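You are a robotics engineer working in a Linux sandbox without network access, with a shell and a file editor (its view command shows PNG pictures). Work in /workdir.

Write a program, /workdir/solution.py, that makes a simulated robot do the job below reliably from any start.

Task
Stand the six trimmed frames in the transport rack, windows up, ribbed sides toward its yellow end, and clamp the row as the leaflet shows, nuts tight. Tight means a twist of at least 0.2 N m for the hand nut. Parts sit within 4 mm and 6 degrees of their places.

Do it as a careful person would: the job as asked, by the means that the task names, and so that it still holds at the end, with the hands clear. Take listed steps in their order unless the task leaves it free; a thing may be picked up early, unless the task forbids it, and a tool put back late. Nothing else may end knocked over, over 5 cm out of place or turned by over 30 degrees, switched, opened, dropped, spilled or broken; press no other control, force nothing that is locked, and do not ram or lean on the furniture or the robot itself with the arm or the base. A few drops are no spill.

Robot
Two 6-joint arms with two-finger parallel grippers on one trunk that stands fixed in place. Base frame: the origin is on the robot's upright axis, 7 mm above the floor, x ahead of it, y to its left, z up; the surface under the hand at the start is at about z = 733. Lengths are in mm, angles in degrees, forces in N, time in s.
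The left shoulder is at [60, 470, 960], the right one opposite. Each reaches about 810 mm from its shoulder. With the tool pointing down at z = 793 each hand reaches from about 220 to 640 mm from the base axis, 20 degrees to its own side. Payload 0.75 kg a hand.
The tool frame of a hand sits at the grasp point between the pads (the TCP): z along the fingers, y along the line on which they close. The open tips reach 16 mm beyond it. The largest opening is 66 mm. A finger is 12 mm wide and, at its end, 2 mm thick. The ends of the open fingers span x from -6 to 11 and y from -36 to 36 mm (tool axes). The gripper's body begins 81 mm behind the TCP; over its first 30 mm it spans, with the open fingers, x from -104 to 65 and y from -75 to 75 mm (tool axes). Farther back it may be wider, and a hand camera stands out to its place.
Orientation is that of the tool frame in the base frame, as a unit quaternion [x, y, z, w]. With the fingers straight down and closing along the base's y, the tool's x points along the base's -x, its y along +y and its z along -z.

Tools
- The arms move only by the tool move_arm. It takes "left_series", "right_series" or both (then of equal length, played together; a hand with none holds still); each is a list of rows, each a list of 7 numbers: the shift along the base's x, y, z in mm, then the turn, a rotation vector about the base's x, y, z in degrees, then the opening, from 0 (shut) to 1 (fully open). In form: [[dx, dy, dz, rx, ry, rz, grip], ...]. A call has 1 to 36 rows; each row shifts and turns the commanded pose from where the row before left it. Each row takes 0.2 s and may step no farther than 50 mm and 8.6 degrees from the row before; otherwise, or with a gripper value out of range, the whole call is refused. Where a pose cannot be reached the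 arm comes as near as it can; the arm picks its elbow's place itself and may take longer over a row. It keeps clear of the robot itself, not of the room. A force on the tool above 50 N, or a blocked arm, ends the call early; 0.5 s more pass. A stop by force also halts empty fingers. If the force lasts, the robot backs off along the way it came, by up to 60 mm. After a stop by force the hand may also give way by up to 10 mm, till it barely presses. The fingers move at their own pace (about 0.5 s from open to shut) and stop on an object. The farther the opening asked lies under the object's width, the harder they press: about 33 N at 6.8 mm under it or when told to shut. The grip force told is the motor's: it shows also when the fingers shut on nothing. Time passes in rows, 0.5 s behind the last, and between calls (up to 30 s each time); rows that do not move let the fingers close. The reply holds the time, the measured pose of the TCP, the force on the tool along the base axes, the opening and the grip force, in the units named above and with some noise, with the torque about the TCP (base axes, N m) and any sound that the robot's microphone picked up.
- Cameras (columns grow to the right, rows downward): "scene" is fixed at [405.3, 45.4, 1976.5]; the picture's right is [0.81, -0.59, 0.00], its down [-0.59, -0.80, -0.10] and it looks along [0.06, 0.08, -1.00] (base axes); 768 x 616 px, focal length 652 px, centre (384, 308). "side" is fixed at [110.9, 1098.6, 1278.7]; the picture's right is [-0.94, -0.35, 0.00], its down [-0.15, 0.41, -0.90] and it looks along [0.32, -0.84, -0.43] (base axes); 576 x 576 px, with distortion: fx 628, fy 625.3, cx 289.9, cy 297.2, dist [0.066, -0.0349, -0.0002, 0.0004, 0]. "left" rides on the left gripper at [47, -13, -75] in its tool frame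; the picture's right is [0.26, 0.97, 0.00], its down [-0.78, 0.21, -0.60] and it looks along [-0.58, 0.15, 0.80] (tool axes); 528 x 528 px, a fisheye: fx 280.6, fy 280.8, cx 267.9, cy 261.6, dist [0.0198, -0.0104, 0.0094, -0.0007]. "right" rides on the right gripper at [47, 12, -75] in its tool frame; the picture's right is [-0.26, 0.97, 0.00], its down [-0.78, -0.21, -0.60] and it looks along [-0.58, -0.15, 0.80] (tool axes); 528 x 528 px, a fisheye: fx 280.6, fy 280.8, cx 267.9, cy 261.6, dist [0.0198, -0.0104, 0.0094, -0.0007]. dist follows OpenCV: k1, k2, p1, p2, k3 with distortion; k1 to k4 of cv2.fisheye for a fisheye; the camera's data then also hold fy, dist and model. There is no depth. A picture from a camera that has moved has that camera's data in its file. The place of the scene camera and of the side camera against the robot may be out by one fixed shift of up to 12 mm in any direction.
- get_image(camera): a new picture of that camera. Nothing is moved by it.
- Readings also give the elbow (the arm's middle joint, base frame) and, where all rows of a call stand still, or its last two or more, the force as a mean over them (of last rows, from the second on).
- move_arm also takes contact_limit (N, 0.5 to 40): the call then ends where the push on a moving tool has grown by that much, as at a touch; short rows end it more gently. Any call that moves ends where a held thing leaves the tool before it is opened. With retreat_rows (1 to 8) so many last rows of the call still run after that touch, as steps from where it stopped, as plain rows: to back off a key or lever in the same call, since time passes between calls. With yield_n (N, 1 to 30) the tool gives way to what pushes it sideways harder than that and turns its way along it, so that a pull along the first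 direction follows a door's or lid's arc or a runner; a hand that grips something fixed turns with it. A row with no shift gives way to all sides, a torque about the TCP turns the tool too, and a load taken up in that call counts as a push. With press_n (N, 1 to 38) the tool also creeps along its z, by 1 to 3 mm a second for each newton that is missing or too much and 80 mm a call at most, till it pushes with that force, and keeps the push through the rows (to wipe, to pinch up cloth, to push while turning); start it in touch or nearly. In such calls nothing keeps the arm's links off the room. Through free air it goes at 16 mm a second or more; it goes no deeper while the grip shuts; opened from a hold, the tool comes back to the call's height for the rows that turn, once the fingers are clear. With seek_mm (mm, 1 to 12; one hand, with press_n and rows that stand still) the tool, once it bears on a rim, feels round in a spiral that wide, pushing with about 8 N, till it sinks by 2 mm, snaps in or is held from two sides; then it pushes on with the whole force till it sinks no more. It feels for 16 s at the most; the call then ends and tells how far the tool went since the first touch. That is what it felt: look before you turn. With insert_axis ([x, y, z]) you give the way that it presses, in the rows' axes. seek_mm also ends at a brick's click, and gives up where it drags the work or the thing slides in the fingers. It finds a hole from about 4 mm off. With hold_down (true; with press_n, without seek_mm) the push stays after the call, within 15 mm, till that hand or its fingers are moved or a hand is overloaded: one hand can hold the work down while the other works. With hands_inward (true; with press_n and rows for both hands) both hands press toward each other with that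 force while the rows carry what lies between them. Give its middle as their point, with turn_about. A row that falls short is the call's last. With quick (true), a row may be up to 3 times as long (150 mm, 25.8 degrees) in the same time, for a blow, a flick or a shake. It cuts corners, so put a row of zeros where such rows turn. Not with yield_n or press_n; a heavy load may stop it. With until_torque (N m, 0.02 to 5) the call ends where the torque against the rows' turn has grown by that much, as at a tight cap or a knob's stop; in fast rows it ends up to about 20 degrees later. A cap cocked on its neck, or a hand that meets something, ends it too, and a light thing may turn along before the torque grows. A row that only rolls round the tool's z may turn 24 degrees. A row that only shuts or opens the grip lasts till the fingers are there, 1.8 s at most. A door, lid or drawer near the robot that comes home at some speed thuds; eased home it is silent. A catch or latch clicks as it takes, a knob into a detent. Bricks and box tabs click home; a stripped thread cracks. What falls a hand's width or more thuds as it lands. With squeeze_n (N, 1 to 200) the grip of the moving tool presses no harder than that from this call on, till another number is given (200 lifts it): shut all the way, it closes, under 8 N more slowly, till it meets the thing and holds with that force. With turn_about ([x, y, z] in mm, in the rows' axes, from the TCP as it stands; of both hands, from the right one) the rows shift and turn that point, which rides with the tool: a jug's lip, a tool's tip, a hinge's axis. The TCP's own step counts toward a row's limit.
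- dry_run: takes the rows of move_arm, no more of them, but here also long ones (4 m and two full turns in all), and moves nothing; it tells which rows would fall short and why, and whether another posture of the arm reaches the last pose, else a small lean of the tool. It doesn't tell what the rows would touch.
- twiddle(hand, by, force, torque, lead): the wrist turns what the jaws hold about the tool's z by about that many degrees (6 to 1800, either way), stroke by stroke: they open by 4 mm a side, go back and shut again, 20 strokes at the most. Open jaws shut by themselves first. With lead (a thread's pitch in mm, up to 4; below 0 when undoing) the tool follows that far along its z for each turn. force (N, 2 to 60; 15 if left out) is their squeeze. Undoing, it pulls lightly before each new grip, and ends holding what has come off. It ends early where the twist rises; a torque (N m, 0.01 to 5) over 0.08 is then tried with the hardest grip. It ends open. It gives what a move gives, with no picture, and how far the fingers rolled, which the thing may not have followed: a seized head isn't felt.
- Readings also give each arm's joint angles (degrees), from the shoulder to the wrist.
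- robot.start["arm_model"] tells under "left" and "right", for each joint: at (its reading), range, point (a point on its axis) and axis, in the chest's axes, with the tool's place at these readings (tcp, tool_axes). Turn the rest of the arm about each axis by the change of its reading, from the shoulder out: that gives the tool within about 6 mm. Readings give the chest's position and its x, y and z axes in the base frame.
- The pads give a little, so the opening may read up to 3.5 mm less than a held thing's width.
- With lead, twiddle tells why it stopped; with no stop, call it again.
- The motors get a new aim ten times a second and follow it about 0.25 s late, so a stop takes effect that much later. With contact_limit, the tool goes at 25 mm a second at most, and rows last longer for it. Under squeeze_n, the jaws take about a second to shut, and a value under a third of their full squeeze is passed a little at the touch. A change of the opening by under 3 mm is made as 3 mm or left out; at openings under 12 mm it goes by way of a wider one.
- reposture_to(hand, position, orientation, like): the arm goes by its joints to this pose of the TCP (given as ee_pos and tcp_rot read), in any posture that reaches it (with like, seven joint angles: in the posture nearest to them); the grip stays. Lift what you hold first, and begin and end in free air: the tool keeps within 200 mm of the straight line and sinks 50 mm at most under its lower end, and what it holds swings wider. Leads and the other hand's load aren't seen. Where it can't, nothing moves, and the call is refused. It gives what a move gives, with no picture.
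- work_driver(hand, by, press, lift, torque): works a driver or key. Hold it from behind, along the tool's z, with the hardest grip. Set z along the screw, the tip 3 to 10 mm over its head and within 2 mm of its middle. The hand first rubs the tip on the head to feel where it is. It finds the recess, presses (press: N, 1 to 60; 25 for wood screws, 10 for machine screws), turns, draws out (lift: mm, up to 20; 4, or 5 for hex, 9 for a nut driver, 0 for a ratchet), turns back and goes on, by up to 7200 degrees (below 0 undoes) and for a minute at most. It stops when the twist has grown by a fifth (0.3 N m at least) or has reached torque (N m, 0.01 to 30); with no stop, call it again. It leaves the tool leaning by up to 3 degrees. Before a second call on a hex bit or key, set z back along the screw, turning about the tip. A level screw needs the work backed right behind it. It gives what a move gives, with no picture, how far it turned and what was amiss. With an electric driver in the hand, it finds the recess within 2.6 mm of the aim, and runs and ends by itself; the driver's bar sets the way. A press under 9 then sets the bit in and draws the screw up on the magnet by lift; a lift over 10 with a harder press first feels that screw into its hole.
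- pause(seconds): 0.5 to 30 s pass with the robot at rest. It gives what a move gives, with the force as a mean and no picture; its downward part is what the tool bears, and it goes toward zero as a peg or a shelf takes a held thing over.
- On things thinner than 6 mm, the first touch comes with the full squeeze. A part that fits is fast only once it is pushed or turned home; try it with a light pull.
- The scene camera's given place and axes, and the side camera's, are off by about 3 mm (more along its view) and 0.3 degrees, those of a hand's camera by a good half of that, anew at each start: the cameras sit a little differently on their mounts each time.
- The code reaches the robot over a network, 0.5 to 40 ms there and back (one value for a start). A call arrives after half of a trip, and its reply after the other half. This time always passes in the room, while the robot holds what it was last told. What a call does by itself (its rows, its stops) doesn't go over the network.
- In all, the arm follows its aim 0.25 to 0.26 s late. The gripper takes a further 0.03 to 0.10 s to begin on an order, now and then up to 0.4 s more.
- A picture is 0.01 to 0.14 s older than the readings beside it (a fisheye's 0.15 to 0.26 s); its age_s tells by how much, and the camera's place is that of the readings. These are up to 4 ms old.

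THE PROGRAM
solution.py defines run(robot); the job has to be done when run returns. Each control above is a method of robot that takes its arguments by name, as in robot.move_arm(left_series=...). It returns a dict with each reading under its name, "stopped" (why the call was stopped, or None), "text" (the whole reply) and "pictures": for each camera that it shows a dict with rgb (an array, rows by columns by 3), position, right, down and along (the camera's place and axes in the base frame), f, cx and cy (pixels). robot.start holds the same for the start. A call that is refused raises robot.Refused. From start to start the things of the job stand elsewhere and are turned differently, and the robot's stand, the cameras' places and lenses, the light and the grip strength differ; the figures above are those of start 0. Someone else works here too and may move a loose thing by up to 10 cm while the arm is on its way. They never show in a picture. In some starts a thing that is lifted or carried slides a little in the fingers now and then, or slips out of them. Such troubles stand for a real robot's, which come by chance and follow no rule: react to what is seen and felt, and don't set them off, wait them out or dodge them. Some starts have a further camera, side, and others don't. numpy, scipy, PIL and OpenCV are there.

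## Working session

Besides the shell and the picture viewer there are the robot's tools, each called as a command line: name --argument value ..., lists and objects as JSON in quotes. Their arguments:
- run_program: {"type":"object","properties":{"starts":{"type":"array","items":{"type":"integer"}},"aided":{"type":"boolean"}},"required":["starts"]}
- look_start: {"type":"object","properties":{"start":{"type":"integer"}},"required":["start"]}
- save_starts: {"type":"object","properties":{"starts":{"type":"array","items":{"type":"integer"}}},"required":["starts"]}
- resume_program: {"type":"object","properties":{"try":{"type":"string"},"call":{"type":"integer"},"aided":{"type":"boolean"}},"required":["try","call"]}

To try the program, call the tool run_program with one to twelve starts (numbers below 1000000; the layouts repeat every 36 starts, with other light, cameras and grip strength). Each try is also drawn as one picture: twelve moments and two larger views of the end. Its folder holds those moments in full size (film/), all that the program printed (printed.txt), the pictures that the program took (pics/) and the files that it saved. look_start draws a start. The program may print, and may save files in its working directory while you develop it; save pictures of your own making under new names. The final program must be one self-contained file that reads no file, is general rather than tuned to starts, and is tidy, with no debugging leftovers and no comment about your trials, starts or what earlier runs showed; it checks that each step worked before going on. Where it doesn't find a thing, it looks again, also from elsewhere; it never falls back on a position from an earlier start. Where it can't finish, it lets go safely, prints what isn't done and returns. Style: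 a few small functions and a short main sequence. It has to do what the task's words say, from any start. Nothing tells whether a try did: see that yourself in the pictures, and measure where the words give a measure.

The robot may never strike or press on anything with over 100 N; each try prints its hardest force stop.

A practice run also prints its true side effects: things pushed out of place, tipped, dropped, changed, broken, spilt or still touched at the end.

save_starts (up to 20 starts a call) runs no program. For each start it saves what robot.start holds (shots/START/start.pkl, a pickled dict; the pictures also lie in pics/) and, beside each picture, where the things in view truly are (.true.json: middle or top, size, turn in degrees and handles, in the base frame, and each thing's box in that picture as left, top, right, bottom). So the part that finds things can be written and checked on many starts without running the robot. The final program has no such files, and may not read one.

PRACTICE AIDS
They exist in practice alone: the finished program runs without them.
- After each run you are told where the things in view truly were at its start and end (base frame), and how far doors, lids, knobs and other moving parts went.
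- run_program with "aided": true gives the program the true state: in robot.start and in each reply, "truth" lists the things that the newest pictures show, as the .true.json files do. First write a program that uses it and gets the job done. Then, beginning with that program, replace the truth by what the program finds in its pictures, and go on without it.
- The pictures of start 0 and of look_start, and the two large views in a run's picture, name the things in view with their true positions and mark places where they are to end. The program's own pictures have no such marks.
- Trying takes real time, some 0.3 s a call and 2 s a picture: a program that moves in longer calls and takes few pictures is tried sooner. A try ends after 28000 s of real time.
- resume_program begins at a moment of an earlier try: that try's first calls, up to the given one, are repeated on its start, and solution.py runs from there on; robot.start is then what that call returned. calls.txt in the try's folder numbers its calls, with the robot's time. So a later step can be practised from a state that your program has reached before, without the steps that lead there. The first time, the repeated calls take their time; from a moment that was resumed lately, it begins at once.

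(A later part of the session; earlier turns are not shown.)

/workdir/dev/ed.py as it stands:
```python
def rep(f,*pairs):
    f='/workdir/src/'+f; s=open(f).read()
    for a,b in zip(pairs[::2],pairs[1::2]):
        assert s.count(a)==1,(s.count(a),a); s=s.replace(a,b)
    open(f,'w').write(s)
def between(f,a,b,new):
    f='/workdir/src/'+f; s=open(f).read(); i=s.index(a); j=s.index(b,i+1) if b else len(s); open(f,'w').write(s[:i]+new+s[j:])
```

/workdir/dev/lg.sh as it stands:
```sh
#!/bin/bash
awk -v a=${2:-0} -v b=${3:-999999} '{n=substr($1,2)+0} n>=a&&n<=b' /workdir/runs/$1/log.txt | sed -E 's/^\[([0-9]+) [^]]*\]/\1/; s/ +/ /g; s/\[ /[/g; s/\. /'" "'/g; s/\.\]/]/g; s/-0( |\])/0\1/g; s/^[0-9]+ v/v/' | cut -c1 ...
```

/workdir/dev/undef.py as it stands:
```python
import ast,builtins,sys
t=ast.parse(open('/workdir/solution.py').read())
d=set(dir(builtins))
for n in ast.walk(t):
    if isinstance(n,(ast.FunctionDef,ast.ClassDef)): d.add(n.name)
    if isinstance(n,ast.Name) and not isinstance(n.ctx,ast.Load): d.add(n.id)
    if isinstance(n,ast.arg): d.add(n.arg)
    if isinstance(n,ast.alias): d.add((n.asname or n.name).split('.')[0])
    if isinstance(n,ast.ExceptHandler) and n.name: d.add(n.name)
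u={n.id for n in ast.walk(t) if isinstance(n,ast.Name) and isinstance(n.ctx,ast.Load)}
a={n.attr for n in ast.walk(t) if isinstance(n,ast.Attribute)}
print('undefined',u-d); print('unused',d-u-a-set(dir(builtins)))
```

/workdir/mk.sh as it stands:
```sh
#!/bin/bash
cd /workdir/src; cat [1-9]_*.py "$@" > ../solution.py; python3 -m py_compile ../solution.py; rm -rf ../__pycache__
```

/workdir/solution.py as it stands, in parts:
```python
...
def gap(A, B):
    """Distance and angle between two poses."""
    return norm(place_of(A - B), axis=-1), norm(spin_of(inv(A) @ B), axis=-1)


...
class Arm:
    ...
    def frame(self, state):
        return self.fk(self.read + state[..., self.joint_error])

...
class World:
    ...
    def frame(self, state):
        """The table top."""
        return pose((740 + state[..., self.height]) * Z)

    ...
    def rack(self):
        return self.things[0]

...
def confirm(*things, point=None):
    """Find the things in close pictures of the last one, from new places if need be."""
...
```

```bash
cd /workdir; cat src/8_skills.py
```

```text
# ---------------------------------------------------------------- taking and putting

IN_HAND, IN_RACK = [1, 1, 1, 1.5, 2.5, 1.5], [1, 1, 1, .5, .5, .5]


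def go(arm, tool):
    if not arm.other.held:
        travel(arm.other, AWAY)
    travel(arm, arm.ik(tool))


def open_around(arm, thing, tool):
    """Open so that the fingers have most room there, on their inner and their outer sides."""
    def room(spare):
        return min(spare / 2, 1 + space.distances(apply(tool, np.vstack(fingers(arm.width + spare))) + 8 * Z).min())

    space = Space(arm, thing)
    arm.grip(arm.width + max(range(SPARE, 21, 2), key=room), gently=True)


def let_go(arm, M, carrier, sigma):
    """Open and back off. A standing frame may hang on a finger; so the hand dips before it opens wide."""
    thing, arm.held, tool = arm.held, None, arm.tool
    thing.put(M, carrier, sigma)
    if thing.kind == "frame" and M[2, 1] > .9 and abs(tool[2, 1]) < .5 and carrier is not arm.other:
        arm.grip(arm.width + 4)
        depth = next((d for d in (8, 6) if Space(arm).clearance(arm.ik(raised(tool, -d))) > -2), 4)
        settle(arm, raised(tool, -depth), 1.7)
        open_around(arm, thing, raised(tool, -depth))
        glide(arm, tool)
    open_around(arm, thing, tool)
    glide(arm, tool @ BACK_OFF)
    arm.learn()


def approach(thing, hold):
    open_around(hold.arm, thing, thing.pose @ hold.grasp)
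    go(hold.arm, thing.pose @ hold.grasp @ BACK_OFF)
    return glance(hold.arm, thing)


def seize(thing, hold):
    arm, arm.width = hold.arm, hold.width
    if not approach(thing, hold):
        confirm(thing)
        approach(thing, hold)
    settle(arm, thing.pose @ hold.grasp @ pose(-30 * Z), 1.5)
    settle(arm, thing.pose @ hold.grasp, 1.2)
    arm.grip(0)
    if not arm.gripping:
        raise Trouble(f"the fingers missed a {thing.kind}")
    arm.held = thing


def take(thing, hold):
    """Grip a thing and lift it, or take it over from the other hand."""
    arm = hold.arm
    seize(thing, hold)
    if arm.other.held:
        let_go(arm.other, thing.pose, arm, IN_HAND)
    else:
        thing.put(thing.pose, arm, IN_HAND)
        glide(arm, raised(arm.tool, 45), 8)
        arm.learn()
    check_load(arm)


def expect_fallen(arm):
    """Expect a thing that has left the fingers on whatever lies beneath."""
    thing, space = arm.held, Space(arm)
    falling = raised(thing.pose, -np.arange(0, 900, 3)[:, None])
    M = next((M for M in falling if space.distances(apply(M, thing.shape.points)).min() < 0), thing.pose)
    thing.put(M, arm.world, leeway(M))


def hold_of(arm):
    return Hold(0, arm, arm.grasp, arm.width, slack=3)


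def lowest_points(arm, M):
    """The corners that the held thing stands on at M, in the tool's frame."""
    corners = arm.held.shape.corners
    return apply(inv(arm.grasp), corners[np.argsort(apply(M, corners)[:, 2])[:4]])


def is_near(thing, M):
    return norm(apply(thing.pose - M, thing.shape.corners), axis=1).max() < 14


def carry(arm, M):
    """Bring the held thing to a pose, making up for how it shifts in the fingers; returns whether it got there."""
    for _ in range(3):
        if Space(arm, other=AWAY).admits(arm.ik(M @ arm.grasp)):
            go(arm, M @ arm.grasp)
            check_load(arm)
            if is_near(arm.held, M):
                return True
    return False


def set_down(arm, M):
    """Put the held thing on the table at M; returns whether the arm could bring it there."""
    local = inv(arm.world.table) @ M
    if not carry(arm, raised(M, 30)):
        return False
    M = arm.world.table @ local
    if not settle(arm, raised(M, 7) @ arm.grasp, 1.5, lowest_points(arm, M)):
        glide(arm, raised(M, 30) @ arm.grasp)
        return False
    glide(arm, raised(M, -3) @ arm.grasp, 4)
    let_go(arm, M, arm.world, 1.5 * ON_TABLE)
    return True


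def put_aside(arm):
    swaps = exchanges(arm.held, [hold_of(arm)], any_holds(arm.held), ways=[False])
    if not swaps or not set_down(arm, swaps[0].pose):
        raise Trouble(f"there is no place to put a {arm.held.kind} down")


def takes_of(thing):
    """The holds to pick a thing up in; after setbacks also tight ones, if there are no others."""
    poses, crowding = (thing.pose, raised(thing.pose, 45)), min(4 * thing.world.setbacks, 10)
    return holds_at(thing, *poses) or holds_at(thing, *poses, crowding=crowding)


def examine(thing):
    """Take a close look at a loose thing."""
    world, shots = thing.world, pictures_of(thing)
    world.things.remove(thing)
    *_, M = max((try_out(shots, thing.kind, M) for M in lookalikes(thing)), key=first)
    world.things.append(thing)
    thing.put(M, world, leeway(M))
    if spot(shots, thing, DOUBTS) < .5:
        confirm(thing)


def rake(frame):
    """Draw a frame that lies out of reach nearer, with the shut fingertips in its window."""
    arm = min(frame.world.arms, key=lambda arm: norm(arm.shoulder - place_of(frame.pose)))
    tips = apply(frame.pose, RNG.uniform((-60, 20, 0), (60, 50, 0), (8000, 3))) - 3 * Z
    hands = pose(spin=RNG.normal(size=tips.shape) * (40, 40, 0)) @ turn(Z, RNG.uniform(0, 360, len(tips)))
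    hands, way = hands @ pose(16 * Z, 180 * Y), unit((arm.shoulder - tips) * (1, 1, 0))
    pulls = np.stack([pose(tips) @ hands, pose(tips + 100 * way, 20 * np.cross(way, Z)) @ hands], 1)
    arm.grip(0)
    pulls, space = pulls[in_reach(arm.ik(pulls)).all(1)][:200], Space(arm)
    for start, end in sorted(pulls, key=lambda pull: -space.clearance(arm.ik(pull[0])))[:1]:
        go(arm, raised(start, 40))
        for tool in raised(start, -8), raised(end, -8), raised(end, 40):
            glide(arm, tool, 8)


def clear_behind_rack(world):
    """Fetch small parts from behind the rack before the frames bar the way to them."""
    for thing in world.all("nut"):
        if not thing.seat and in_shadow(world, thing.pose, 90) and takes_of(thing):
            examine(thing)
            for hold in sorted(takes_of(thing).values(), key=first)[:1]:
                take(thing, hold)
                put_aside(hold.arm)


# ---------------------------------------------------------------- filling the rack

Seat = collections.namedtuple("Seat", "kind local depth play slants", defaults=[pose()[None]])
UPRIGHT, BAR_Z, PITCH, FIRST_TURN, TIGHT = turn(Z, 90) @ turn(X, 90), 171, 1.25, 45, .3
SEATS = [*[Seat("frame", pose((x, 0, 88)) @ UPRIGHT, 12, 2.2) for x in range(-105, 106, 42)],
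         *[Seat("pad", pose((s * 138.3, 0, 58)), 10, 1.5, pose(-42 * Z, s * np.outer([8, 5], Y)) @ pose(44 * Z))
           for s in (-1, 1)],
         *[Seat("tube", pose((x, 0, 91)), 177, .8) for x in (-STUD_X, STUD_X)],
         Seat("bar", pose(BAR_Z * Z), 21, 1, turn(X, sorted(range(-21, 22, 3), key=abs))),
         *[Seat("nut", pose((x, 0, STUD_TOP + 5)), 3, .8) for x in (-STUD_X, STUD_X)]]
RING = turn(Z, [0, 180, 60, 240, 120, 300])[:, :3, 0]
NUDGES = np.vstack([0 * RING[:2], RING, 0 * RING[:2], 2 * RING])


def leaves_of(thing, seat, only=None):
    """The holds in which the thing can go into its seat; it goes in at more of a slant only if the arms need that."""
    leaves = {}
    for slant, penalty in zip(seat.slants, gap(seat.slants[0], seat.slants)[1] / 3):
        if all(hold.cost > penalty + 2 for hold in leaves.values()):
            M = thing.world.rack.pose @ seat.local @ slant
            last = M @ turn(Z, -FIRST_TURN * (seat.kind == "nut"))
            for key, hold in holds_at(thing, M, raised(M, seat.depth + 10), last, only=only).items():
                hold = hold._replace(cost=hold.cost + penalty, slant=slant)
                leaves[key] = min(leaves.get(key, hold), hold, key=first)
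    return leaves


def choose(world, seat):
    """A loose thing for the seat, the hold to pick it up in, and the holds in which it can go in."""
    rack = world.rack.pose
    loose = [thing for thing in world.all(seat.kind) if not thing.seat]
    loose.sort(key=lambda thing: ((inv(rack) @ thing.pose)[0, 3] > 0, gap(thing.pose, rack @ seat.local)[0]))
    for thing in loose:
        examine(thing)
        takes, leaves = takes_of(thing), leaves_of(thing, seat)
        if takes and leaves:
            easiest = min(takes.values(), key=first)
            plans = [(hold.cost + leaves[key].cost, hold) for key, hold in takes.items() if key in leaves]
            plans.append((99, easiest))
            if min(plans, key=first)[0] > easiest.cost + min(leaves.values(), key=first).cost + 3:
                plans += exchanges(thing, takes.values(), leaves.values())
            return thing, min(plans, key=first)[1], leaves.values()
        if leaves and thing.kind == "frame" and abs(thing.pose[2, 2]) > .9:
            rake(thing)
            break
    raise Trouble(f"no {seat.kind} can be taken to its place as it lies")


def fetch(world, seat):
    """Get a thing into a hand that can seat it; returns the hold in which it goes in."""
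    thing, hold, leaves = choose(world, seat)
    take(thing, hold)
    for attempt in range(6):
        hold = hold_of(thing.carrier)
        plans = list(leaves_of(thing, seat, only=hold).values())
        if not plans or plans[0].cost > min(leaves, key=first).cost + 3 + 2 * attempt:
            plans += next_exchanges(thing, hold, leaves)
        if not plans:
            break
        plan = min(plans, key=first)
        if isinstance(plan, Hold):
            return plan
        if (carry if plan.in_air else set_down)(hold.arm, plan.pose):
            take(thing, plan.new)
    raise Trouble(f"no hand gets a hold that lets a {seat.kind} go in")


def lower(arm, M, goal):
    """Bring the held thing down to this height over M, if it follows; returns its height."""
    glide(arm, raised(M, goal) @ arm.grasp, 4)
    return (arm.held.pose - M)[2, 3]


def rub(arm, M):
    """Work the held thing to and fro across M."""
    ways = np.array([X, -X, 0 * X, Y, -Y, 0 * X]) @ arm.world.rack.pose[:3, :3].T
    size = 2.2 + norm(lowest_points(arm, M).mean(0)) / 35
    follow({arm: arm.ik(pose(size * ways) @ M @ arm.grasp)}, 7)


def poke(arm, M, depth):
    """Feel the held thing down onto M; returns how far above M it stays."""
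    if not settle(arm, raised(M, depth + 4) @ arm.grasp, .5, lowest_points(arm, M)):
        return depth + 4
    for goal in [goal for goal in (depth - 8, depth - 16, *range(depth - 24, 0, -25)) if goal > 0] + [-5]:
        if goal < depth - 30:
            travel(arm.other, AWAY)
        height = lower(arm, M, goal)
        if height > max(goal + 4.5, .5 if arm.held.kind == "nut" else 3):
            rub(arm, raised(M, height - 2.5))
            height = lower(arm, M, goal)
        if height > goal + 4.5:
            break
    return height


def thread_takes(arm):
    """Give the nut a first turn and a light pull: on its thread it holds the hand down or the rack comes along."""
    world = arm.world
    glide(arm, raised(arm.held.pose, -5) @ pose(spin=-FIRST_TURN * arm.held.pose[2, :3]) @ arm.grasp, 30)
    glance(arm.other, world.rack)
    M, at_rest = arm.held.pose, fitting_edges([world.last_shot[arm.other]], world.all("bar")).sum()
    rises = any(lower(arm, M, height) > 5 for height in (4, 10))
    if rises and fitting_edges([Shot(world, arm.other)], world.all("bar")).sum() >= .7 * at_rest:
        return False
    lower(arm, M, 0)
    return True


def hover(arm, local):
    """Hold the thing in this pose over the rack, and take a close look at both."""
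    thing, rack = arm.held, arm.world.rack
    for attempt in range(4):
        if not is_near(thing, rack.pose @ local):
            go(arm, rack.pose @ local @ arm.grasp)
        elif attempt:
            return
        confirm(rack, thing, point=apply(arm.tool, lowest_points(arm, rack.pose @ local)).mean(0))


def insert(arm, seat, local):
    """Feel the held thing into this pose in the rack."""
    thing, rack = arm.held, arm.world.rack
    for nudge in pose(seat.play * NUDGES):
        hover(arm, raised(local, seat.depth + 10))
        if poke(arm, rack.pose @ nudge @ local, seat.depth) < 4 and (thing.kind != "nut" or thread_takes(arm)):
            return
        glide(arm, raised(rack.pose @ nudge @ local, seat.depth + 10) @ arm.grasp, 8)
    raise Trouble(f"a {thing.kind} does not go in")


def is_in(thing, seat, above=4, lean=5):
    """Whether the thing is believed to be in the seat, or at most so far above it and leaning."""
    local = inv(thing.world.rack.pose) @ thing.pose @ SYMMETRIES[thing.kind]
    M = local[gap(local, seat.local)[1].argmin()]
    (x, y, z), spin = place_of(M - seat.local), spin_of(M @ inv(seat.local))
    return np.hypot(x, y) < (10 if thing.kind == "tube" else 4) and z < above and norm(spin * (1, 1, .3)) < lean


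def sits(thing, seat):
    confirm(thing.world.rack, thing)
    return is_in(thing, seat)


def put_in(world, seat):
    """A pad goes in leaning, to keep the hand off the frames; the fingertips stand it up as they leave."""
    _, arm, grasp, *_, slant = fetch(world, seat)
    thing, rack, way_round = arm.held, world.rack, grasp @ inv(arm.grasp)
    insert(arm, seat, seat.local @ slant @ way_round)
    if seat.kind == "pad":
        arm.grip(arm.width + SPARE, gently=True)
        glide(arm, pose(-rack.pose[:3, :3] @ place_of(slant)) @ arm.tool @ pose(-9 * Z))
    let_go(arm, rack.pose @ seat.local @ way_round, rack, IN_RACK)
    return thing


def fill(world, seat):
    thing = next((thing for thing in world.all(seat.kind) if is_in(thing, seat)), None) or put_in(world, seat)
    thing.put(thing.pose, world.rack, IN_RACK)
    if not any(sits(thing, seat) for _ in range(3)):
        raise Trouble(f"a {seat.kind} does not sit in its place")
    thing.seat, world.setbacks = seat, 0


def is_upset(frame):
    with contextlib.suppress(Trouble):
        confirm(frame.world.rack, frame)
    M = frame.world.rack.pose @ frame.seat.local
    return (frame.pose - M)[2, 3] > 4 or gap(frame.pose, M)[1] > 7


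def inspect_row(world):
    """Look whether a later step has tipped a frame or lifted it onto the walls of its slot."""
    for frame in world.all("frame"):
        if all(is_upset(frame) for _ in range(3)):
            frame.seat = None
            raise Trouble("a frame has come out of its place")


# ---------------------------------------------------------------- clamping

def slide_rack(world, way):
    """Slide the rack over the table with a hand on each tube."""
    rack, tubes = world.rack, sorted(world.all("tube"), key=lambda tube: -tube.pose[1, 3])
    choices = [[hold for hold in holds_at(tube, tube.pose, pose(way) @ tube.pose).values() if hold.arm is arm]
               for arm, tube in zip(world.arms, tubes)]
    if all(choices):
        for tube, holds in zip(tubes, choices):
            seize(tube, min(holds, key=lambda hold: hold.cost + (tube.pose @ hold.grasp)[2, 3] / 80))
        follow({arm: arm.ik(line(arm.tool, pose(way) @ arm.tool, 8)) for arm in world.arms}, 6)
        rack.local = pose(way) @ rack.local
        for arm in world.arms:
            let_go(arm, arm.held.pose, rack, IN_RACK)
        rack.doubt(5, 1.5)
        confirm(rack)


def draw_rack_near(world, seat, tilt):
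    """Pull the rack in until a hand so tilted is over the seat with a bent elbow, as far as loose things leave room."""
    tools = raised(world.rack.pose @ seat.local, 30) @ SYMMETRIES[seat.kind] @ turn(Y, 180 - tilt) @ pose(-9 * Z)
    loose, pull = [thing for thing in world.things[1:] if not thing.seat], 0
    while max(arm.ik(pose(-pull * X) @ tools)[:, 2].max() for arm in world.arms) < 46:
        points = apply(pose(-(pull + 5) * X) @ world.rack.pose, world.rack.shape.points)
        if pull > 100 or min(thing.shape.distance(apply(inv(thing.pose), points)).min() for thing in loose) < 20:
            break
        pull += 5
    if pull > 10:
        slide_rack(world, -pull * X)


def return_rack(world):
    """Push the rack back toward where it stood, as far as the hands reach."""
    for short in (8, 16, 24):
        way = (world.rack_home - place_of(world.rack.pose)) * (1, 1, 0)
        if norm(way) > 35:
            slide_rack(world, way - short * unit(way))


def longest_stroke(arm, nut):
    """Tool poses, around the nut's middle and 8 degrees apart, of the longest clockwise turn that the arm can make."""
    space, best = Space(arm, nut, AWAY), []
    top = place_of(nut.world.rack.pose @ nut.seat.local)
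    for grasp in GRASPS["nut"][0]:
        ring, stroke = pose(2 * Z) @ turn(Z, -np.arange(0, 720, 8)) @ grasp, []
        low, high = (arm.ik(pose(top + height * Z) @ ring) for height in (-9, 16))
        usable = in_reach(low) & in_reach(high) & (abs(low - np.roll(low, 1, 0)).max(1) < 25) & (low[:, 2] > 40)
        for tool, q, fine in zip(ring, low, usable) if usable.sum() > 2 * len(best) else ():
            stroke = stroke + [tool] if fine and space.clearance(q, 46) > 1 else []
            best = max(best, stroke, key=len)
    return np.array(best)


def come_to_nut(arm, nut, tool):
    arm.width = 30
    arm.grip(46)
    go(arm, pose(place_of(nut.pose) + 16 * Z) @ tool)


def turn_nut(arm, nut, stroke, home, opening, friction):
    """One stroke in short steps, which keeps the rack from wandering and ends where the nut is tight.
    Returns the twists, less the arm's friction."""
    nut.world.rack.doubt(1.5, .5)
    if not glance(arm, nut):
        glide(arm, raised(arm.tool, 20))
        confirm(nut.world.rack, nut)
        come_to_nut(arm, nut, stroke[0])
    centre, twists = place_of(nut.pose) + 10 * Z * bool(opening), []
    sinking = np.outer(np.arange(len(stroke)), Z) * PITCH / 45
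    homeward = np.linspace(0, np.clip(home - centre, -8, 8) * (.5, .5, 0), len(stroke))
    path = arm.ik(pose(centre + homeward - sinking) @ stroke)
    settle(arm, pose(centre) @ stroke[0], 1.2)
    arm.grip(opening)
    for *step, idle in zip(path[1::2], path[2::2], friction):
        if opening or arm.gripping and sum(twists[-2:]) < 2 * TIGHT:
            with contextlib.suppress(Trouble):
                follow({arm: step}, 40)
            twists.append(arm.torque[2] - idle)
            nut.local = pose(-sinking[2] * (arm.gripping and twists[-1] < TIGHT)) @ nut.local
    arm.grip(46)
    follow({arm: arm.ik(pose(centre + homeward[2 * len(twists)] + 6 * Z) @ stroke[:2 * len(twists) + 1:3][::-1])}, 100)
    arm.learn()
    return twists


def tighten(nut):
    """Turn a nut down until a fresh stroke meets its twist at once; an idle stroke tells the arm's friction."""
    rack = nut.world.rack
    stroke, arm = max(((longest_stroke(arm, nut), arm) for arm in nut.world.arms), key=lambda way: len(way[0]))
    if len(stroke) < 7:
        raise Trouble("no hand can turn a nut")
    nut.put(rack.pose @ pose((nut.seat.local[0, 3], 0, (inv(rack.pose) @ nut.pose)[2, 3])), rack, [.1, .1, 1, 0, 0, 0])
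    come_to_nut(arm, nut, stroke[0])
    home = place_of(nut.pose)
    friction = turn_nut(arm, nut, stroke, home, 46, np.zeros(len(stroke)))
    for _ in range(200 // len(friction) + 3):
        twists = turn_nut(arm, nut, stroke, home, 0, friction)
        if len(twists) <= 4 and sum(twists[-2:]) >= 2 * TIGHT and (inv(rack.pose) @ nut.pose)[2, 3] < BAR_Z + 20:
            glide(arm, raised(arm.tool, 20))
            return
    raise Trouble("a nut does not come tight")
```

```bash
cd /workdir; W=200 dev/lg.sh 059_start518 393 700 | head -120; diff -r bak/src11 src | grep -v '^diff' | head -150
```

```text
v0393_0 take ll frame 0.47++ moved 2.6 1.4 err [-4.2 1.7 -0.6 -0.7 3.4 -1.2]
v0403_1 take ll frame 0.68++ moved 3.6 3.6 err [-0.5 1.2 -0.7 -0.4 -0.2 -0.8]
v0409_2 approach l frame 0.72 moved 0.6 0.3 err [-0.4 1.5 -0.2 -0.1 -0.1 -1 ]
v0418_3 take l frame 0.92 moved 0.9 0.9 err [-0.4 1.5 -0.5 0 -0.1 -0.4]
418 taken open 15.2 off [0.4 -0.2 -0.4] [0.2 0.8 -0.6]
418 INSERT left [43 35 73 -15 59 52]
v0428_4 insert rrl rack 0.69 moved 0.5 0.1 err [-0.1 5.8 -1.2 0 0 0.6]
v0428_5 insert rrl frame 0.83 moved 0.3 0.2 err [-0.2 1 -1 -1.2 -0.6 -0.8]
435 poke -0.4 [1.4 1.3]
v0450_6 sits lr rack 0.79 moved 0.5 0.2 err [0.2 5.5 -1.2 0 0 0.4]
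v0450_7 sits lr frame 0.80 moved 0.3 0.1 err [0.7 1.6 -0.6 0 0 -1 ]
450 sits True [-103.4 1.4 87.4] true [-104.3 -0.2 88 ] 90 91.0
450 FILLED frame cpu 372 mem 330
v0457_8 rr rack 0.72 moved 0.2 0.1 err [0.1 5.4 -1.2 0 0 0.5]
v0457_9 rr frame 0.76 moved 2.1 0.5 err [-0.4 2.8 -3.5 1.1 -0.2 -0.8]
457 high False [-61.6 2.9 84.6] true [-61.3 0.1 88 ] 90 91.0
v0464_0 rr rack 0.77 moved 0.2 0.0 err [0.3 5.5 -1.2 0 0 0.5]
v0464_1 rr frame 0.66++ moved 1.1 0.9 err [-1.1 0.9 -0.7 -0.6 1 -1 ]
464 high False [20.8 1.5 87.3] true [21.8 0.6 88 ] 90 91.0
v0473_2 rr rack 0.80 moved 0.3 0.1 err [0.7 5.6 -1.2 0 0 0.4]
v0473_3 rr frame 0.88 moved 0.8 1.1 err [0.4 -0.7 -0.4 -0.3 -1 -0.7]
473 high False [63.3 1.2 87.5] true [62.8 1.9 88 ] 90 91.0
v0481_4 rr rack 0.83 moved 0.4 0.2 err [1.1 5.6 -1.3 0 0 0.6]
v0481_5 rr frame 0.86 moved 0.1 0.1 err [-0.8 -0.8 -0.6 -0.2 -0.3 -0.2]
481 high False [105.2 1.3 87.4] true [105.9 2.2 88 ] 90 90.0
v0487_6 rl rack 0.76 moved 0.9 0.1 err [0.7 4.9 -1.3 0 0 0.5]
v0487_7 rl frame 0.73 moved 0.3 0.2 err [-1 -0.3 -0.4 -0.2 -0.1 0.1]
487 high False [-20.1 0 87.6] true [-19.1 0.3 88 ] 90 90.0
v0493_8 ll rack 0.75 moved 0.4 0.1 err [0.8 5.3 -1.3 0 0 0.6]
v0493_9 ll frame 0.79 moved 0.2 0.3 err [-0.1 1.4 -0.1 -0.2 0.3 -1 ]
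493 high False [-104.2 1.2 87.8] true [-104.3 -0.2 88 ] 90 91.0
493 CHECKPOINT ('pad', -138.3)
v0503_0 examine ll pad 0.88 moved 0.8 0.8 err [-2 0.2 0 0 0 -0.4]
503 TAKE pad [390 150 781] left at[0 80 37] z[0.1 -0.7 -0.7] y[1 0.2 0 ] c0.6 [19 18 132 87 37 -136]
v0510_1 approach l pad 0.95 moved 0.1 0.1 err [-2 0.1 0 0 0 -0.5]
v0516_2 take l pad 0.98 moved 2.2 1.1 err [-2.1 0.2 1 0.7 -2.2 -0.2]
516 taken open 9.8 off [-0.4 0.1 -0.5] [-0.2 1 0.1]
516 INSERT left [50 26 112 -79 29 122]
v0533_3 insert rrl rack 0.66++ moved 0.6 0.0 err [0.7 6.2 -1.3 0 0 0.5]
v0533_4 insert rrl pad 0.88 moved 5.9 3.8 err [-3.4 -0.1 -5 4.2 -8.1 2.2]
536 poke -1.1 [0.3 0 ]
v0549_5 sits ll rack 0.81 moved 1.6 0.1 err [0.4 4.7 -1.2 0 0 0.4]
v0549_6 sits ll pad 0.98 moved 0.2 0.1 err [-1.7 1.5 0.2 0 -0.2 -0.2]
549 sits True [-139.8 -0.1 58.2] true [-138 -1.6 58 ] 0 180.0
549 FILLED pad cpu 439 mem 330
549 CHECKPOINT ('pad', 138.3)
v0555_7 examine rr pad 0.98 moved 0.9 0.0 err [-1.8 -1.4 0 0 0 -0.8]
555 TAKE pad [374 -95 781] right at[0 -80 37] z[0 0.9 -0.5] y[1 0 0] c0.5 [20 29 125 95 54 30]
v0562_8 approach r pad 0.96 moved 0.2 0.2 err [-2 -1.5 0 0 0 -0.6]
v0568_9 take r pad 0.92 moved 0.8 0.3 err [-2 -1.4 -0.5 0.3 -1.3 -0.5]
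568 taken open 9.8 off [0.2 -0.3 0.2] [-0.2 -0.1 0.2]
568 INSERT right [55 32 113 -106 43 -30]
v0584_0 insert llr rack 0.77 moved 0.2 0.1 err [0.9 5.4 -1.3 0 0 0.4]
v0584_1 insert llr pad 0.91 moved 0.2 0.2 err [-0.3 -1.9 -0.8 -7.8 7.9 -0.2]
591 poke -1.2 [-1.7 0.3]
v0606_2 sits rr rack 0.75 moved 0.3 0.0 err [0.6 5.2 -1.3 0 0 0.4]
v0606_3 sits rr pad 0.94 moved 0.2 0.3 err [0.4 -0.6 -1.1 -0.1 -0.5 -0.7]
606 sits True [139.4 1 56.9] true [139 1.6 58 ] 0 1.0
606 FILLED pad cpu 462 mem 330
606 WITHDRAW left None
607 WITHDRAW right None
608 END cpu 462
138,139c138,139
<     def grip(self, opening):
<         """Relax the joints, then move the fingers."""
---
>     def grip(self, opening, gently=False):
>         """Relax the joints, then move the fingers; gently, they open in the smallest steps that they can make."""
141,143c141,145
<             rows = self.rows_to(self.read, np.zeros(6))
<             self.jaws = float(opening)
<             play({self: rows + self.still(3)})
---
>             rows, steps = self.rows_to(self.read, np.zeros(6)), max(1, int(gently * (opening - self.opening + .4) / 3))
>             for jaws in np.linspace(self.opening, opening, steps + 1)[1:]:
>                 self.jaws = float(jaws)
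>                 rows += self.still(2)
>             play({self: rows + self.still(1)})
13a14,16
>     def room(spare):
>         return min(spare / 2, 1 + space.distances(apply(tool, np.vstack(fingers(arm.width + spare))) + 8 * Z).min())
> 
15,16c18
<     arm.grip(arm.width + max(range(SPARE, 21, 2), key=lambda spare: min(
<         spare / 2, 1 + space.distances(apply(tool, np.vstack(fingers(arm.width + spare))) + 8 * Z).min())))
---
>     arm.grip(arm.width + max(range(SPARE, 21, 2), key=room), gently=True)
27c29
<         open_around(arm, thing, tool)
---
>         open_around(arm, thing, raised(tool, -depth))
311c313
<         arm.grip(arm.width + SPARE)
---
>         arm.grip(arm.width + SPARE, gently=True)
325c327
< def rides_high(frame):
---
> def is_upset(frame):
328c330,331
<     return (frame.pose - frame.world.rack.pose @ frame.seat.local)[2, 3] > 4
---
>     M = frame.world.rack.pose @ frame.seat.local
>     return (frame.pose - M)[2, 3] > 4 or gap(frame.pose, M)[1] > 7
332c335
<     """Look whether a later step has lifted a frame onto the walls of its slot."""
---
>     """Look whether a later step has tipped a frame or lifted it onto the walls of its slot."""
334c337
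<         if all(rides_high(frame) for _ in range(3)):
---
>         if all(is_upset(frame) for _ in range(3)):
436c439
<         if len(twists) <= 4 and sum(twists[-2:]) >= 2 * TIGHT and (inv(rack.pose) @ nut.pose)[2, 3] < BAR_Z + 18.5:
---
>         if len(twists) <= 4 and sum(twists[-2:]) >= 2 * TIGHT and (inv(rack.pose) @ nut.pose)[2, 3] < BAR_Z + 20:
51c51
<         if seat.kind == "bar":
---
>         if seat.kind == "bar" or seat.kind == "pad" and not any(pad.seat for pad in world.all("pad")):
25c25
< wrap('rides_high',None,lambda r,t:log('  high',r,place_of(inv(t.world.rack.pose)@t.pose).round(1),'true',*(rel(t) or ())))
---
> wrap('is_upset',None,lambda r,t:log('  high',r,place_of(inv(t.world.rack.pose)@t.pose).round(1),'true',*(rel(t) or ())))
55c55
<             elif s.kind==k=='frame' and gap(M,R@s.local)[0]<20 and os.path.exists('/workdir/dev/fool'): t.put(R@s.local,w.rack,IN_RACK); t.seat=s
---
>             elif s.kind==k=='frame' and gap(M,R@s.local)[0]<30 and os.path.exists('/workdir/dev/fool'): t.put(R@s.local,w.rack,IN_RACK); t.seat=s
1,2c1,3
< def _stop(*a): raise RuntimeError
< wrap('draw_rack_near',_stop)
---
> def _stop(w,s):
>     if s.kind=='tube': raise RuntimeError
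> wrap('fill',_stop)
2,5c2
<     robot=Proxy(robot); Dev.save=False
<     w,shots,thing,doubts,*_=undump('/workdir/runs/048_start465/v0187_8.rec'); w.robot=robot; _spot(shots,thing,doubts)
<     a=w.arms[0]
<     for x in w.arms: x.note(robot.start)
---
>     w=World(robot); a=w.arms[0]
6a4
>         global RR
8,14c6,11
<         R=true_pose([t for t in T if 'rack' in t['name']][0])[1]
<         F={tuple(t['centre']):t for t in T if 'frame' in t['name'] and abs(apply(inv(R),np.array([t['centre']]))[0,1])<40 and abs(apply(inv(R),np.array([t['centre']]))[0,0])<130}
<         print(tag,place_of(inv(w.rack.pose)@a.tool).round(1),a.opening,[(apply(inv(R),np.array([t['centre']]))[0].round(1).tolist(),t['yaw'],t.get('tilt',0)) for t in F.values()])
<     print((inv(w.rack.pose)@a.tool)[:3,:3].T.round(2).tolist(), a.width, a.jaws)
<     st('start'); R=w.rack.pose[:3,:3]
<     def mv(tag,d,g=30,n=2):
<         r=robot.move_arm(left_series=[[*(R@np.array(d)/n).tolist(),0,0,0,g/66]]*n+[[0,0,0,0,0,0,g/66]]); a.note(r); st(tag+str(d)+str(r['left_ft_force']))
---
>         RR=R=true_pose([t for t in T if 'rack' in t['name']][0])[1]
>         F={tuple(t['centre']):t for t in T if ('frame' in t['name'] or 'pad' in t['name']) and abs(apply(inv(R),np.array([t['centre']]))[0,1])<40 and -160<apply(inv(R),np.array([t['centre']]))[0,0]<-40}
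>         print(tag,place_of(inv(R)@a.tool).round(1),a.opening,[(apply(inv(R),np.array([t['centre']]))[0].round(1).tolist(),t['yaw'],t.get('tilt',0)) for t in F.values()])
>     st('start'); print((inv(RR)@a.tool)[:3,:3].T.round(2).tolist())
>     def mv(tag,d,g,n=2):
>         r=robot.move_arm(left_series=[[*(np.array(d)/n).tolist(),0,0,0,g/66]]*n+[[0,0,0,0,0,0,g/66]]); a.note(r); st(tag)
```

```bash
cd /workdir; grep -c "inspect_row" runs/*/log.txt 2>/dev/null | grep -v ":0"; grep -h " high " runs/*/log.txt | wc -l; grep "inspect_row" runs/*/log.txt | cut -c1-200; grep -n "def confirm" -A32 src/*.py | head -80
```

```text
runs/046_start414/log.txt:1
runs/047_start414/log.txt:1
runs/059_start518/log.txt:4
94
runs/046_start414/log.txt:[105 1680s 152/253] TROUBLE a frame has come out of its place @ assemble inspect_row
runs/047_start414/log.txt:[111 1701s 130/254] TROUBLE a frame has come out of its place @ assemble inspect_row
runs/059_start518/log.txt:[81 1159s 93/594] TROUBLE a frame is not where it should be @ assemble inspect_row is_upset confirm
runs/059_start518/log.txt:[103 1222s 128/658] TROUBLE a frame is not where it should be @ assemble inspect_row is_upset confirm
runs/059_start518/log.txt:[132 1305s 173/752] TROUBLE a frame has come out of its place @ assemble inspect_row
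runs/059_start518/log.txt:[316 1688s 449/1158] TROUBLE a frame has come out of its place @ assemble inspect_row
src/6_paths.py:150:def confirm(*things, point=None):
src/6_paths.py-151-    """Find the things in close pictures of the last one, from new places if need be."""
src/6_paths.py-152-    for _ in range(3):
src/6_paths.py-153-        shots = pictures_of(things[-1], point)
src/6_paths.py-154-        if all(spot(shots, thing, DOUBTS) > .5 for thing in things):
src/6_paths.py-155-            return
src/6_paths.py-156-    raise Trouble(f"a {things[-1].kind} is not where it should be")
src/6_paths.py-157-
src/6_paths.py-158-
src/6_paths.py-159-def glance(arm, thing):
src/6_paths.py-160-    """Whether the thing is where it should be, as seen by this hand from where it is."""
src/6_paths.py-161-    return spot([Shot(arm.world, arm)], thing, [(.3, .3)], GOOD_FIT) > GOOD_FIT
src/6_paths.py-162-
src/6_paths.py-163-
src/6_paths.py-164-def check_load(arm):
src/6_paths.py-165-    if not glance(arm, arm.held):
src/6_paths.py-166-        confirm(arm.held)
src/6_paths.py-167-
src/6_paths.py-168-
```

```bash
cd /workdir/src; PYTHONPATH=../dev python3 - <<'E'
from ed import *
rep('8_skills.py','''    with contextlib.suppress(Trouble):
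        confirm(frame.world.rack, frame)
    M = frame.world.rack.pose @ frame.seat.local
    return (frame.pose - M)[2, 3] > 4 or gap(frame.pose, M)[1] > 7
''','''    try:
        confirm(frame.world.rack, frame)
    except Trouble:
        return True
    M = frame.world.rack.pose @ frame.seat.local
    return (frame.pose - M)[2, 3] > 4 or gap(frame.pose, M)[1] > 7
''')
E
cd ..; rm -f dev/fool; ./mk.sh; python3 dev/undef.py; awk 'length>120' solution.py; wc solution.py; grep -n "open(\|pickle\|truth\|Dev\b" solution.py; cp -r src bak/src12; cp solution.py bak/sol060.py; cat /tmp/chk.py
```

```text
undefined set()
unused {'run', '__init__', '_'}
 1781 10595 84924 solution.py
import numpy as np
# start: rack start xy | rack end | frames | pads | tubes | bar | nuts  (x y z turn), from the reply
D={506:"578 -31|548 -31 843 -93|547 74 836 -3,545 32 836 -3,543 -10 836 -3,541 -52 836 -3,539 -93 836 -3,537 -135 836 -3|556 107 806 87,542 -170 806 -92|539 -199 840 0,556 137 840 0|548 -31 920 -93|556 137 936 0,540 -199 936 0",
507:"537 -63|529 -67 826 102|541 -86 819 -168,532 -46 819 -168,523 -4 819 -168,514 37 819 -168,550 -126 819 -168,558 -167 819 -168|501 68 789 102,559 -202 789 -78|494 98 822 0,563 -231 822 0|529 -67 902 -78|564 -231 918 0,494 97 918 0",
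508:"532 -22|534 -18 831 -103|551 85 824 -13,542 45 824 -13,532 3 824 -13,523 -37 824 -13,503 -119 824 -13,514 -79 824 -13|565 117 794 77,502 -153 794 -103|496 -182 827 0,571 145 827 0|534 -19 907 -103|571 146 923 0,496 -182 923 0",
509:"512 -42|509 -44 840 -91|505 61 833 -1,504 20 833 -1,503 -23 833 -1,502 -64 833 -1,501 -148 833 -1,502 -107 833 -1|510 95 803 89,505 -182 803 -91|506 -211 836 0,512 124 836 0|509 -44 916 -91|512 124 932 0,506 -212 932 0",
510:"573 42|557 36 843 -101|570 141 836 -12,562 99 836 -11,554 59 836 -12,546 17 836 -12,529 -65 836 -12,537 -24 836 -11|583 172 806 79,531 -100 806 -101|524 -129 839 0,590 200 839 0|557 36 919 -101|590 201 935 0,524 -129 935 0",
511:"570 -23|557 -24 831 -100|569 80 824 -10,562 39 824 -10,555 -3 824 -10,548 -43 824 -10,534 -126 824 -10,541 -85 824 -10|582 112 794 80,535 -161 794 -100|528 -190 827 0,586 141 827 0|557 -25 907 80|586 141 923 0,529 -190 923 0",
512:"585 -24|556 -21 826 -90|550 83 819 0,550 41 819 0,550 -1 819 0,550 -43 819 0,549 -127 819 0,550 -85 819 0|557 117 789 89,556 -161 789 -90|554 -190 823 0,556 146 823 0|556 -21 903 -90|556 147 919 0,555 -189 919 0",
513:"487 42|485 42 840 -81|462 144 833 10,468 103 833 9,475 61 833 9,482 20 833 9,489 -20 833 9,495 -63 833 9|463 179 803 99,507 -94 803 -81|512 -123 836 0,458 209 836 0|485 42 916 -81|512 -124 932 0,458 208 932 0",
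514:"477 -32|474 -32 837 -83|455 71 830 7,461 30 830 7,465 -12 830 7,471 -53 830 7,476 -94 830 7,481 -136 830 7|457 106 800 97,492 -169 800 -83|495 -198 833 0,453 135 833 0|475 -31 913 -83|495 -198 929 0,454 135 929 0",
515:"568 -122|554 -122 844 -76|524 -22 837 14,534 -63 837 13,544 -104 837 14,554 -144 837 14,574 -225 837 14,564 -185 837 14|523 12 807 104,588 -256 807 -76|594 -286 841 0,514 41 841 0|554 -123 921 104|514 41 937 0,594 -286 937 0",
517:"570 7|567 14 825 -74|531 112 818 16,543 72 818 16,554 32 818 16,566 -8 818 16,589 -89 818 16,577 -48 818 16|529 147 788 105,604 -120 788 -74|612 -148 821 0,521 175 821 0|567 14 901 -74|521 176 917 0,612 -148 917 0",
518:"532 12|529 26 832 -89|521 131 825 1,522 89 825 1,523 48 825 1,523 5 825 1,523 -36 825 1,524 -79 825 1|527 165 795 90,531 -112 795 -89|531 -141 829 0,527 194 829 0|529 26 909 -90|530 -142 925 0,527 194 925 0"}
for s,t in D.items():
    s0,R,F,P,T,B,N=[np.array([[float(v) for v in r.split()] for r in g.split(',')]) for g in t.split('|')]; R=R[0]; c,n=np.cos(np.radians(R[3])),np.sin(np.radians(R[3]))
    def off(A,G):
        L=(A[:,:3]-R[:3])@np.array([[c,-n,0],[n,c,0],[0,0,1]]); return np.linalg.norm(L[np.argsort(L[:,0])]-G,axis=1).max()
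    print(s,'rack moved %2.0f'%np.linalg.norm(R[:2]-s0[0]),'frames %.1f mm %.0f deg'%(off(F,[(x,-7,-7) for x in range(-105,106,42)]),abs((F[:,3]-R[3]-90+180)%360-180).max()),'pads %.1f'%off(P,[(-138,0,-37),(138,0,-37)]),'tubes %.1f'%off(T,[(-168,0,-3.7),(168,0,-3.7)]),'bar %.1f'%off(B,[(0,0,76.3)]),'nut-bar',N[:,2]-B[0,2])
```

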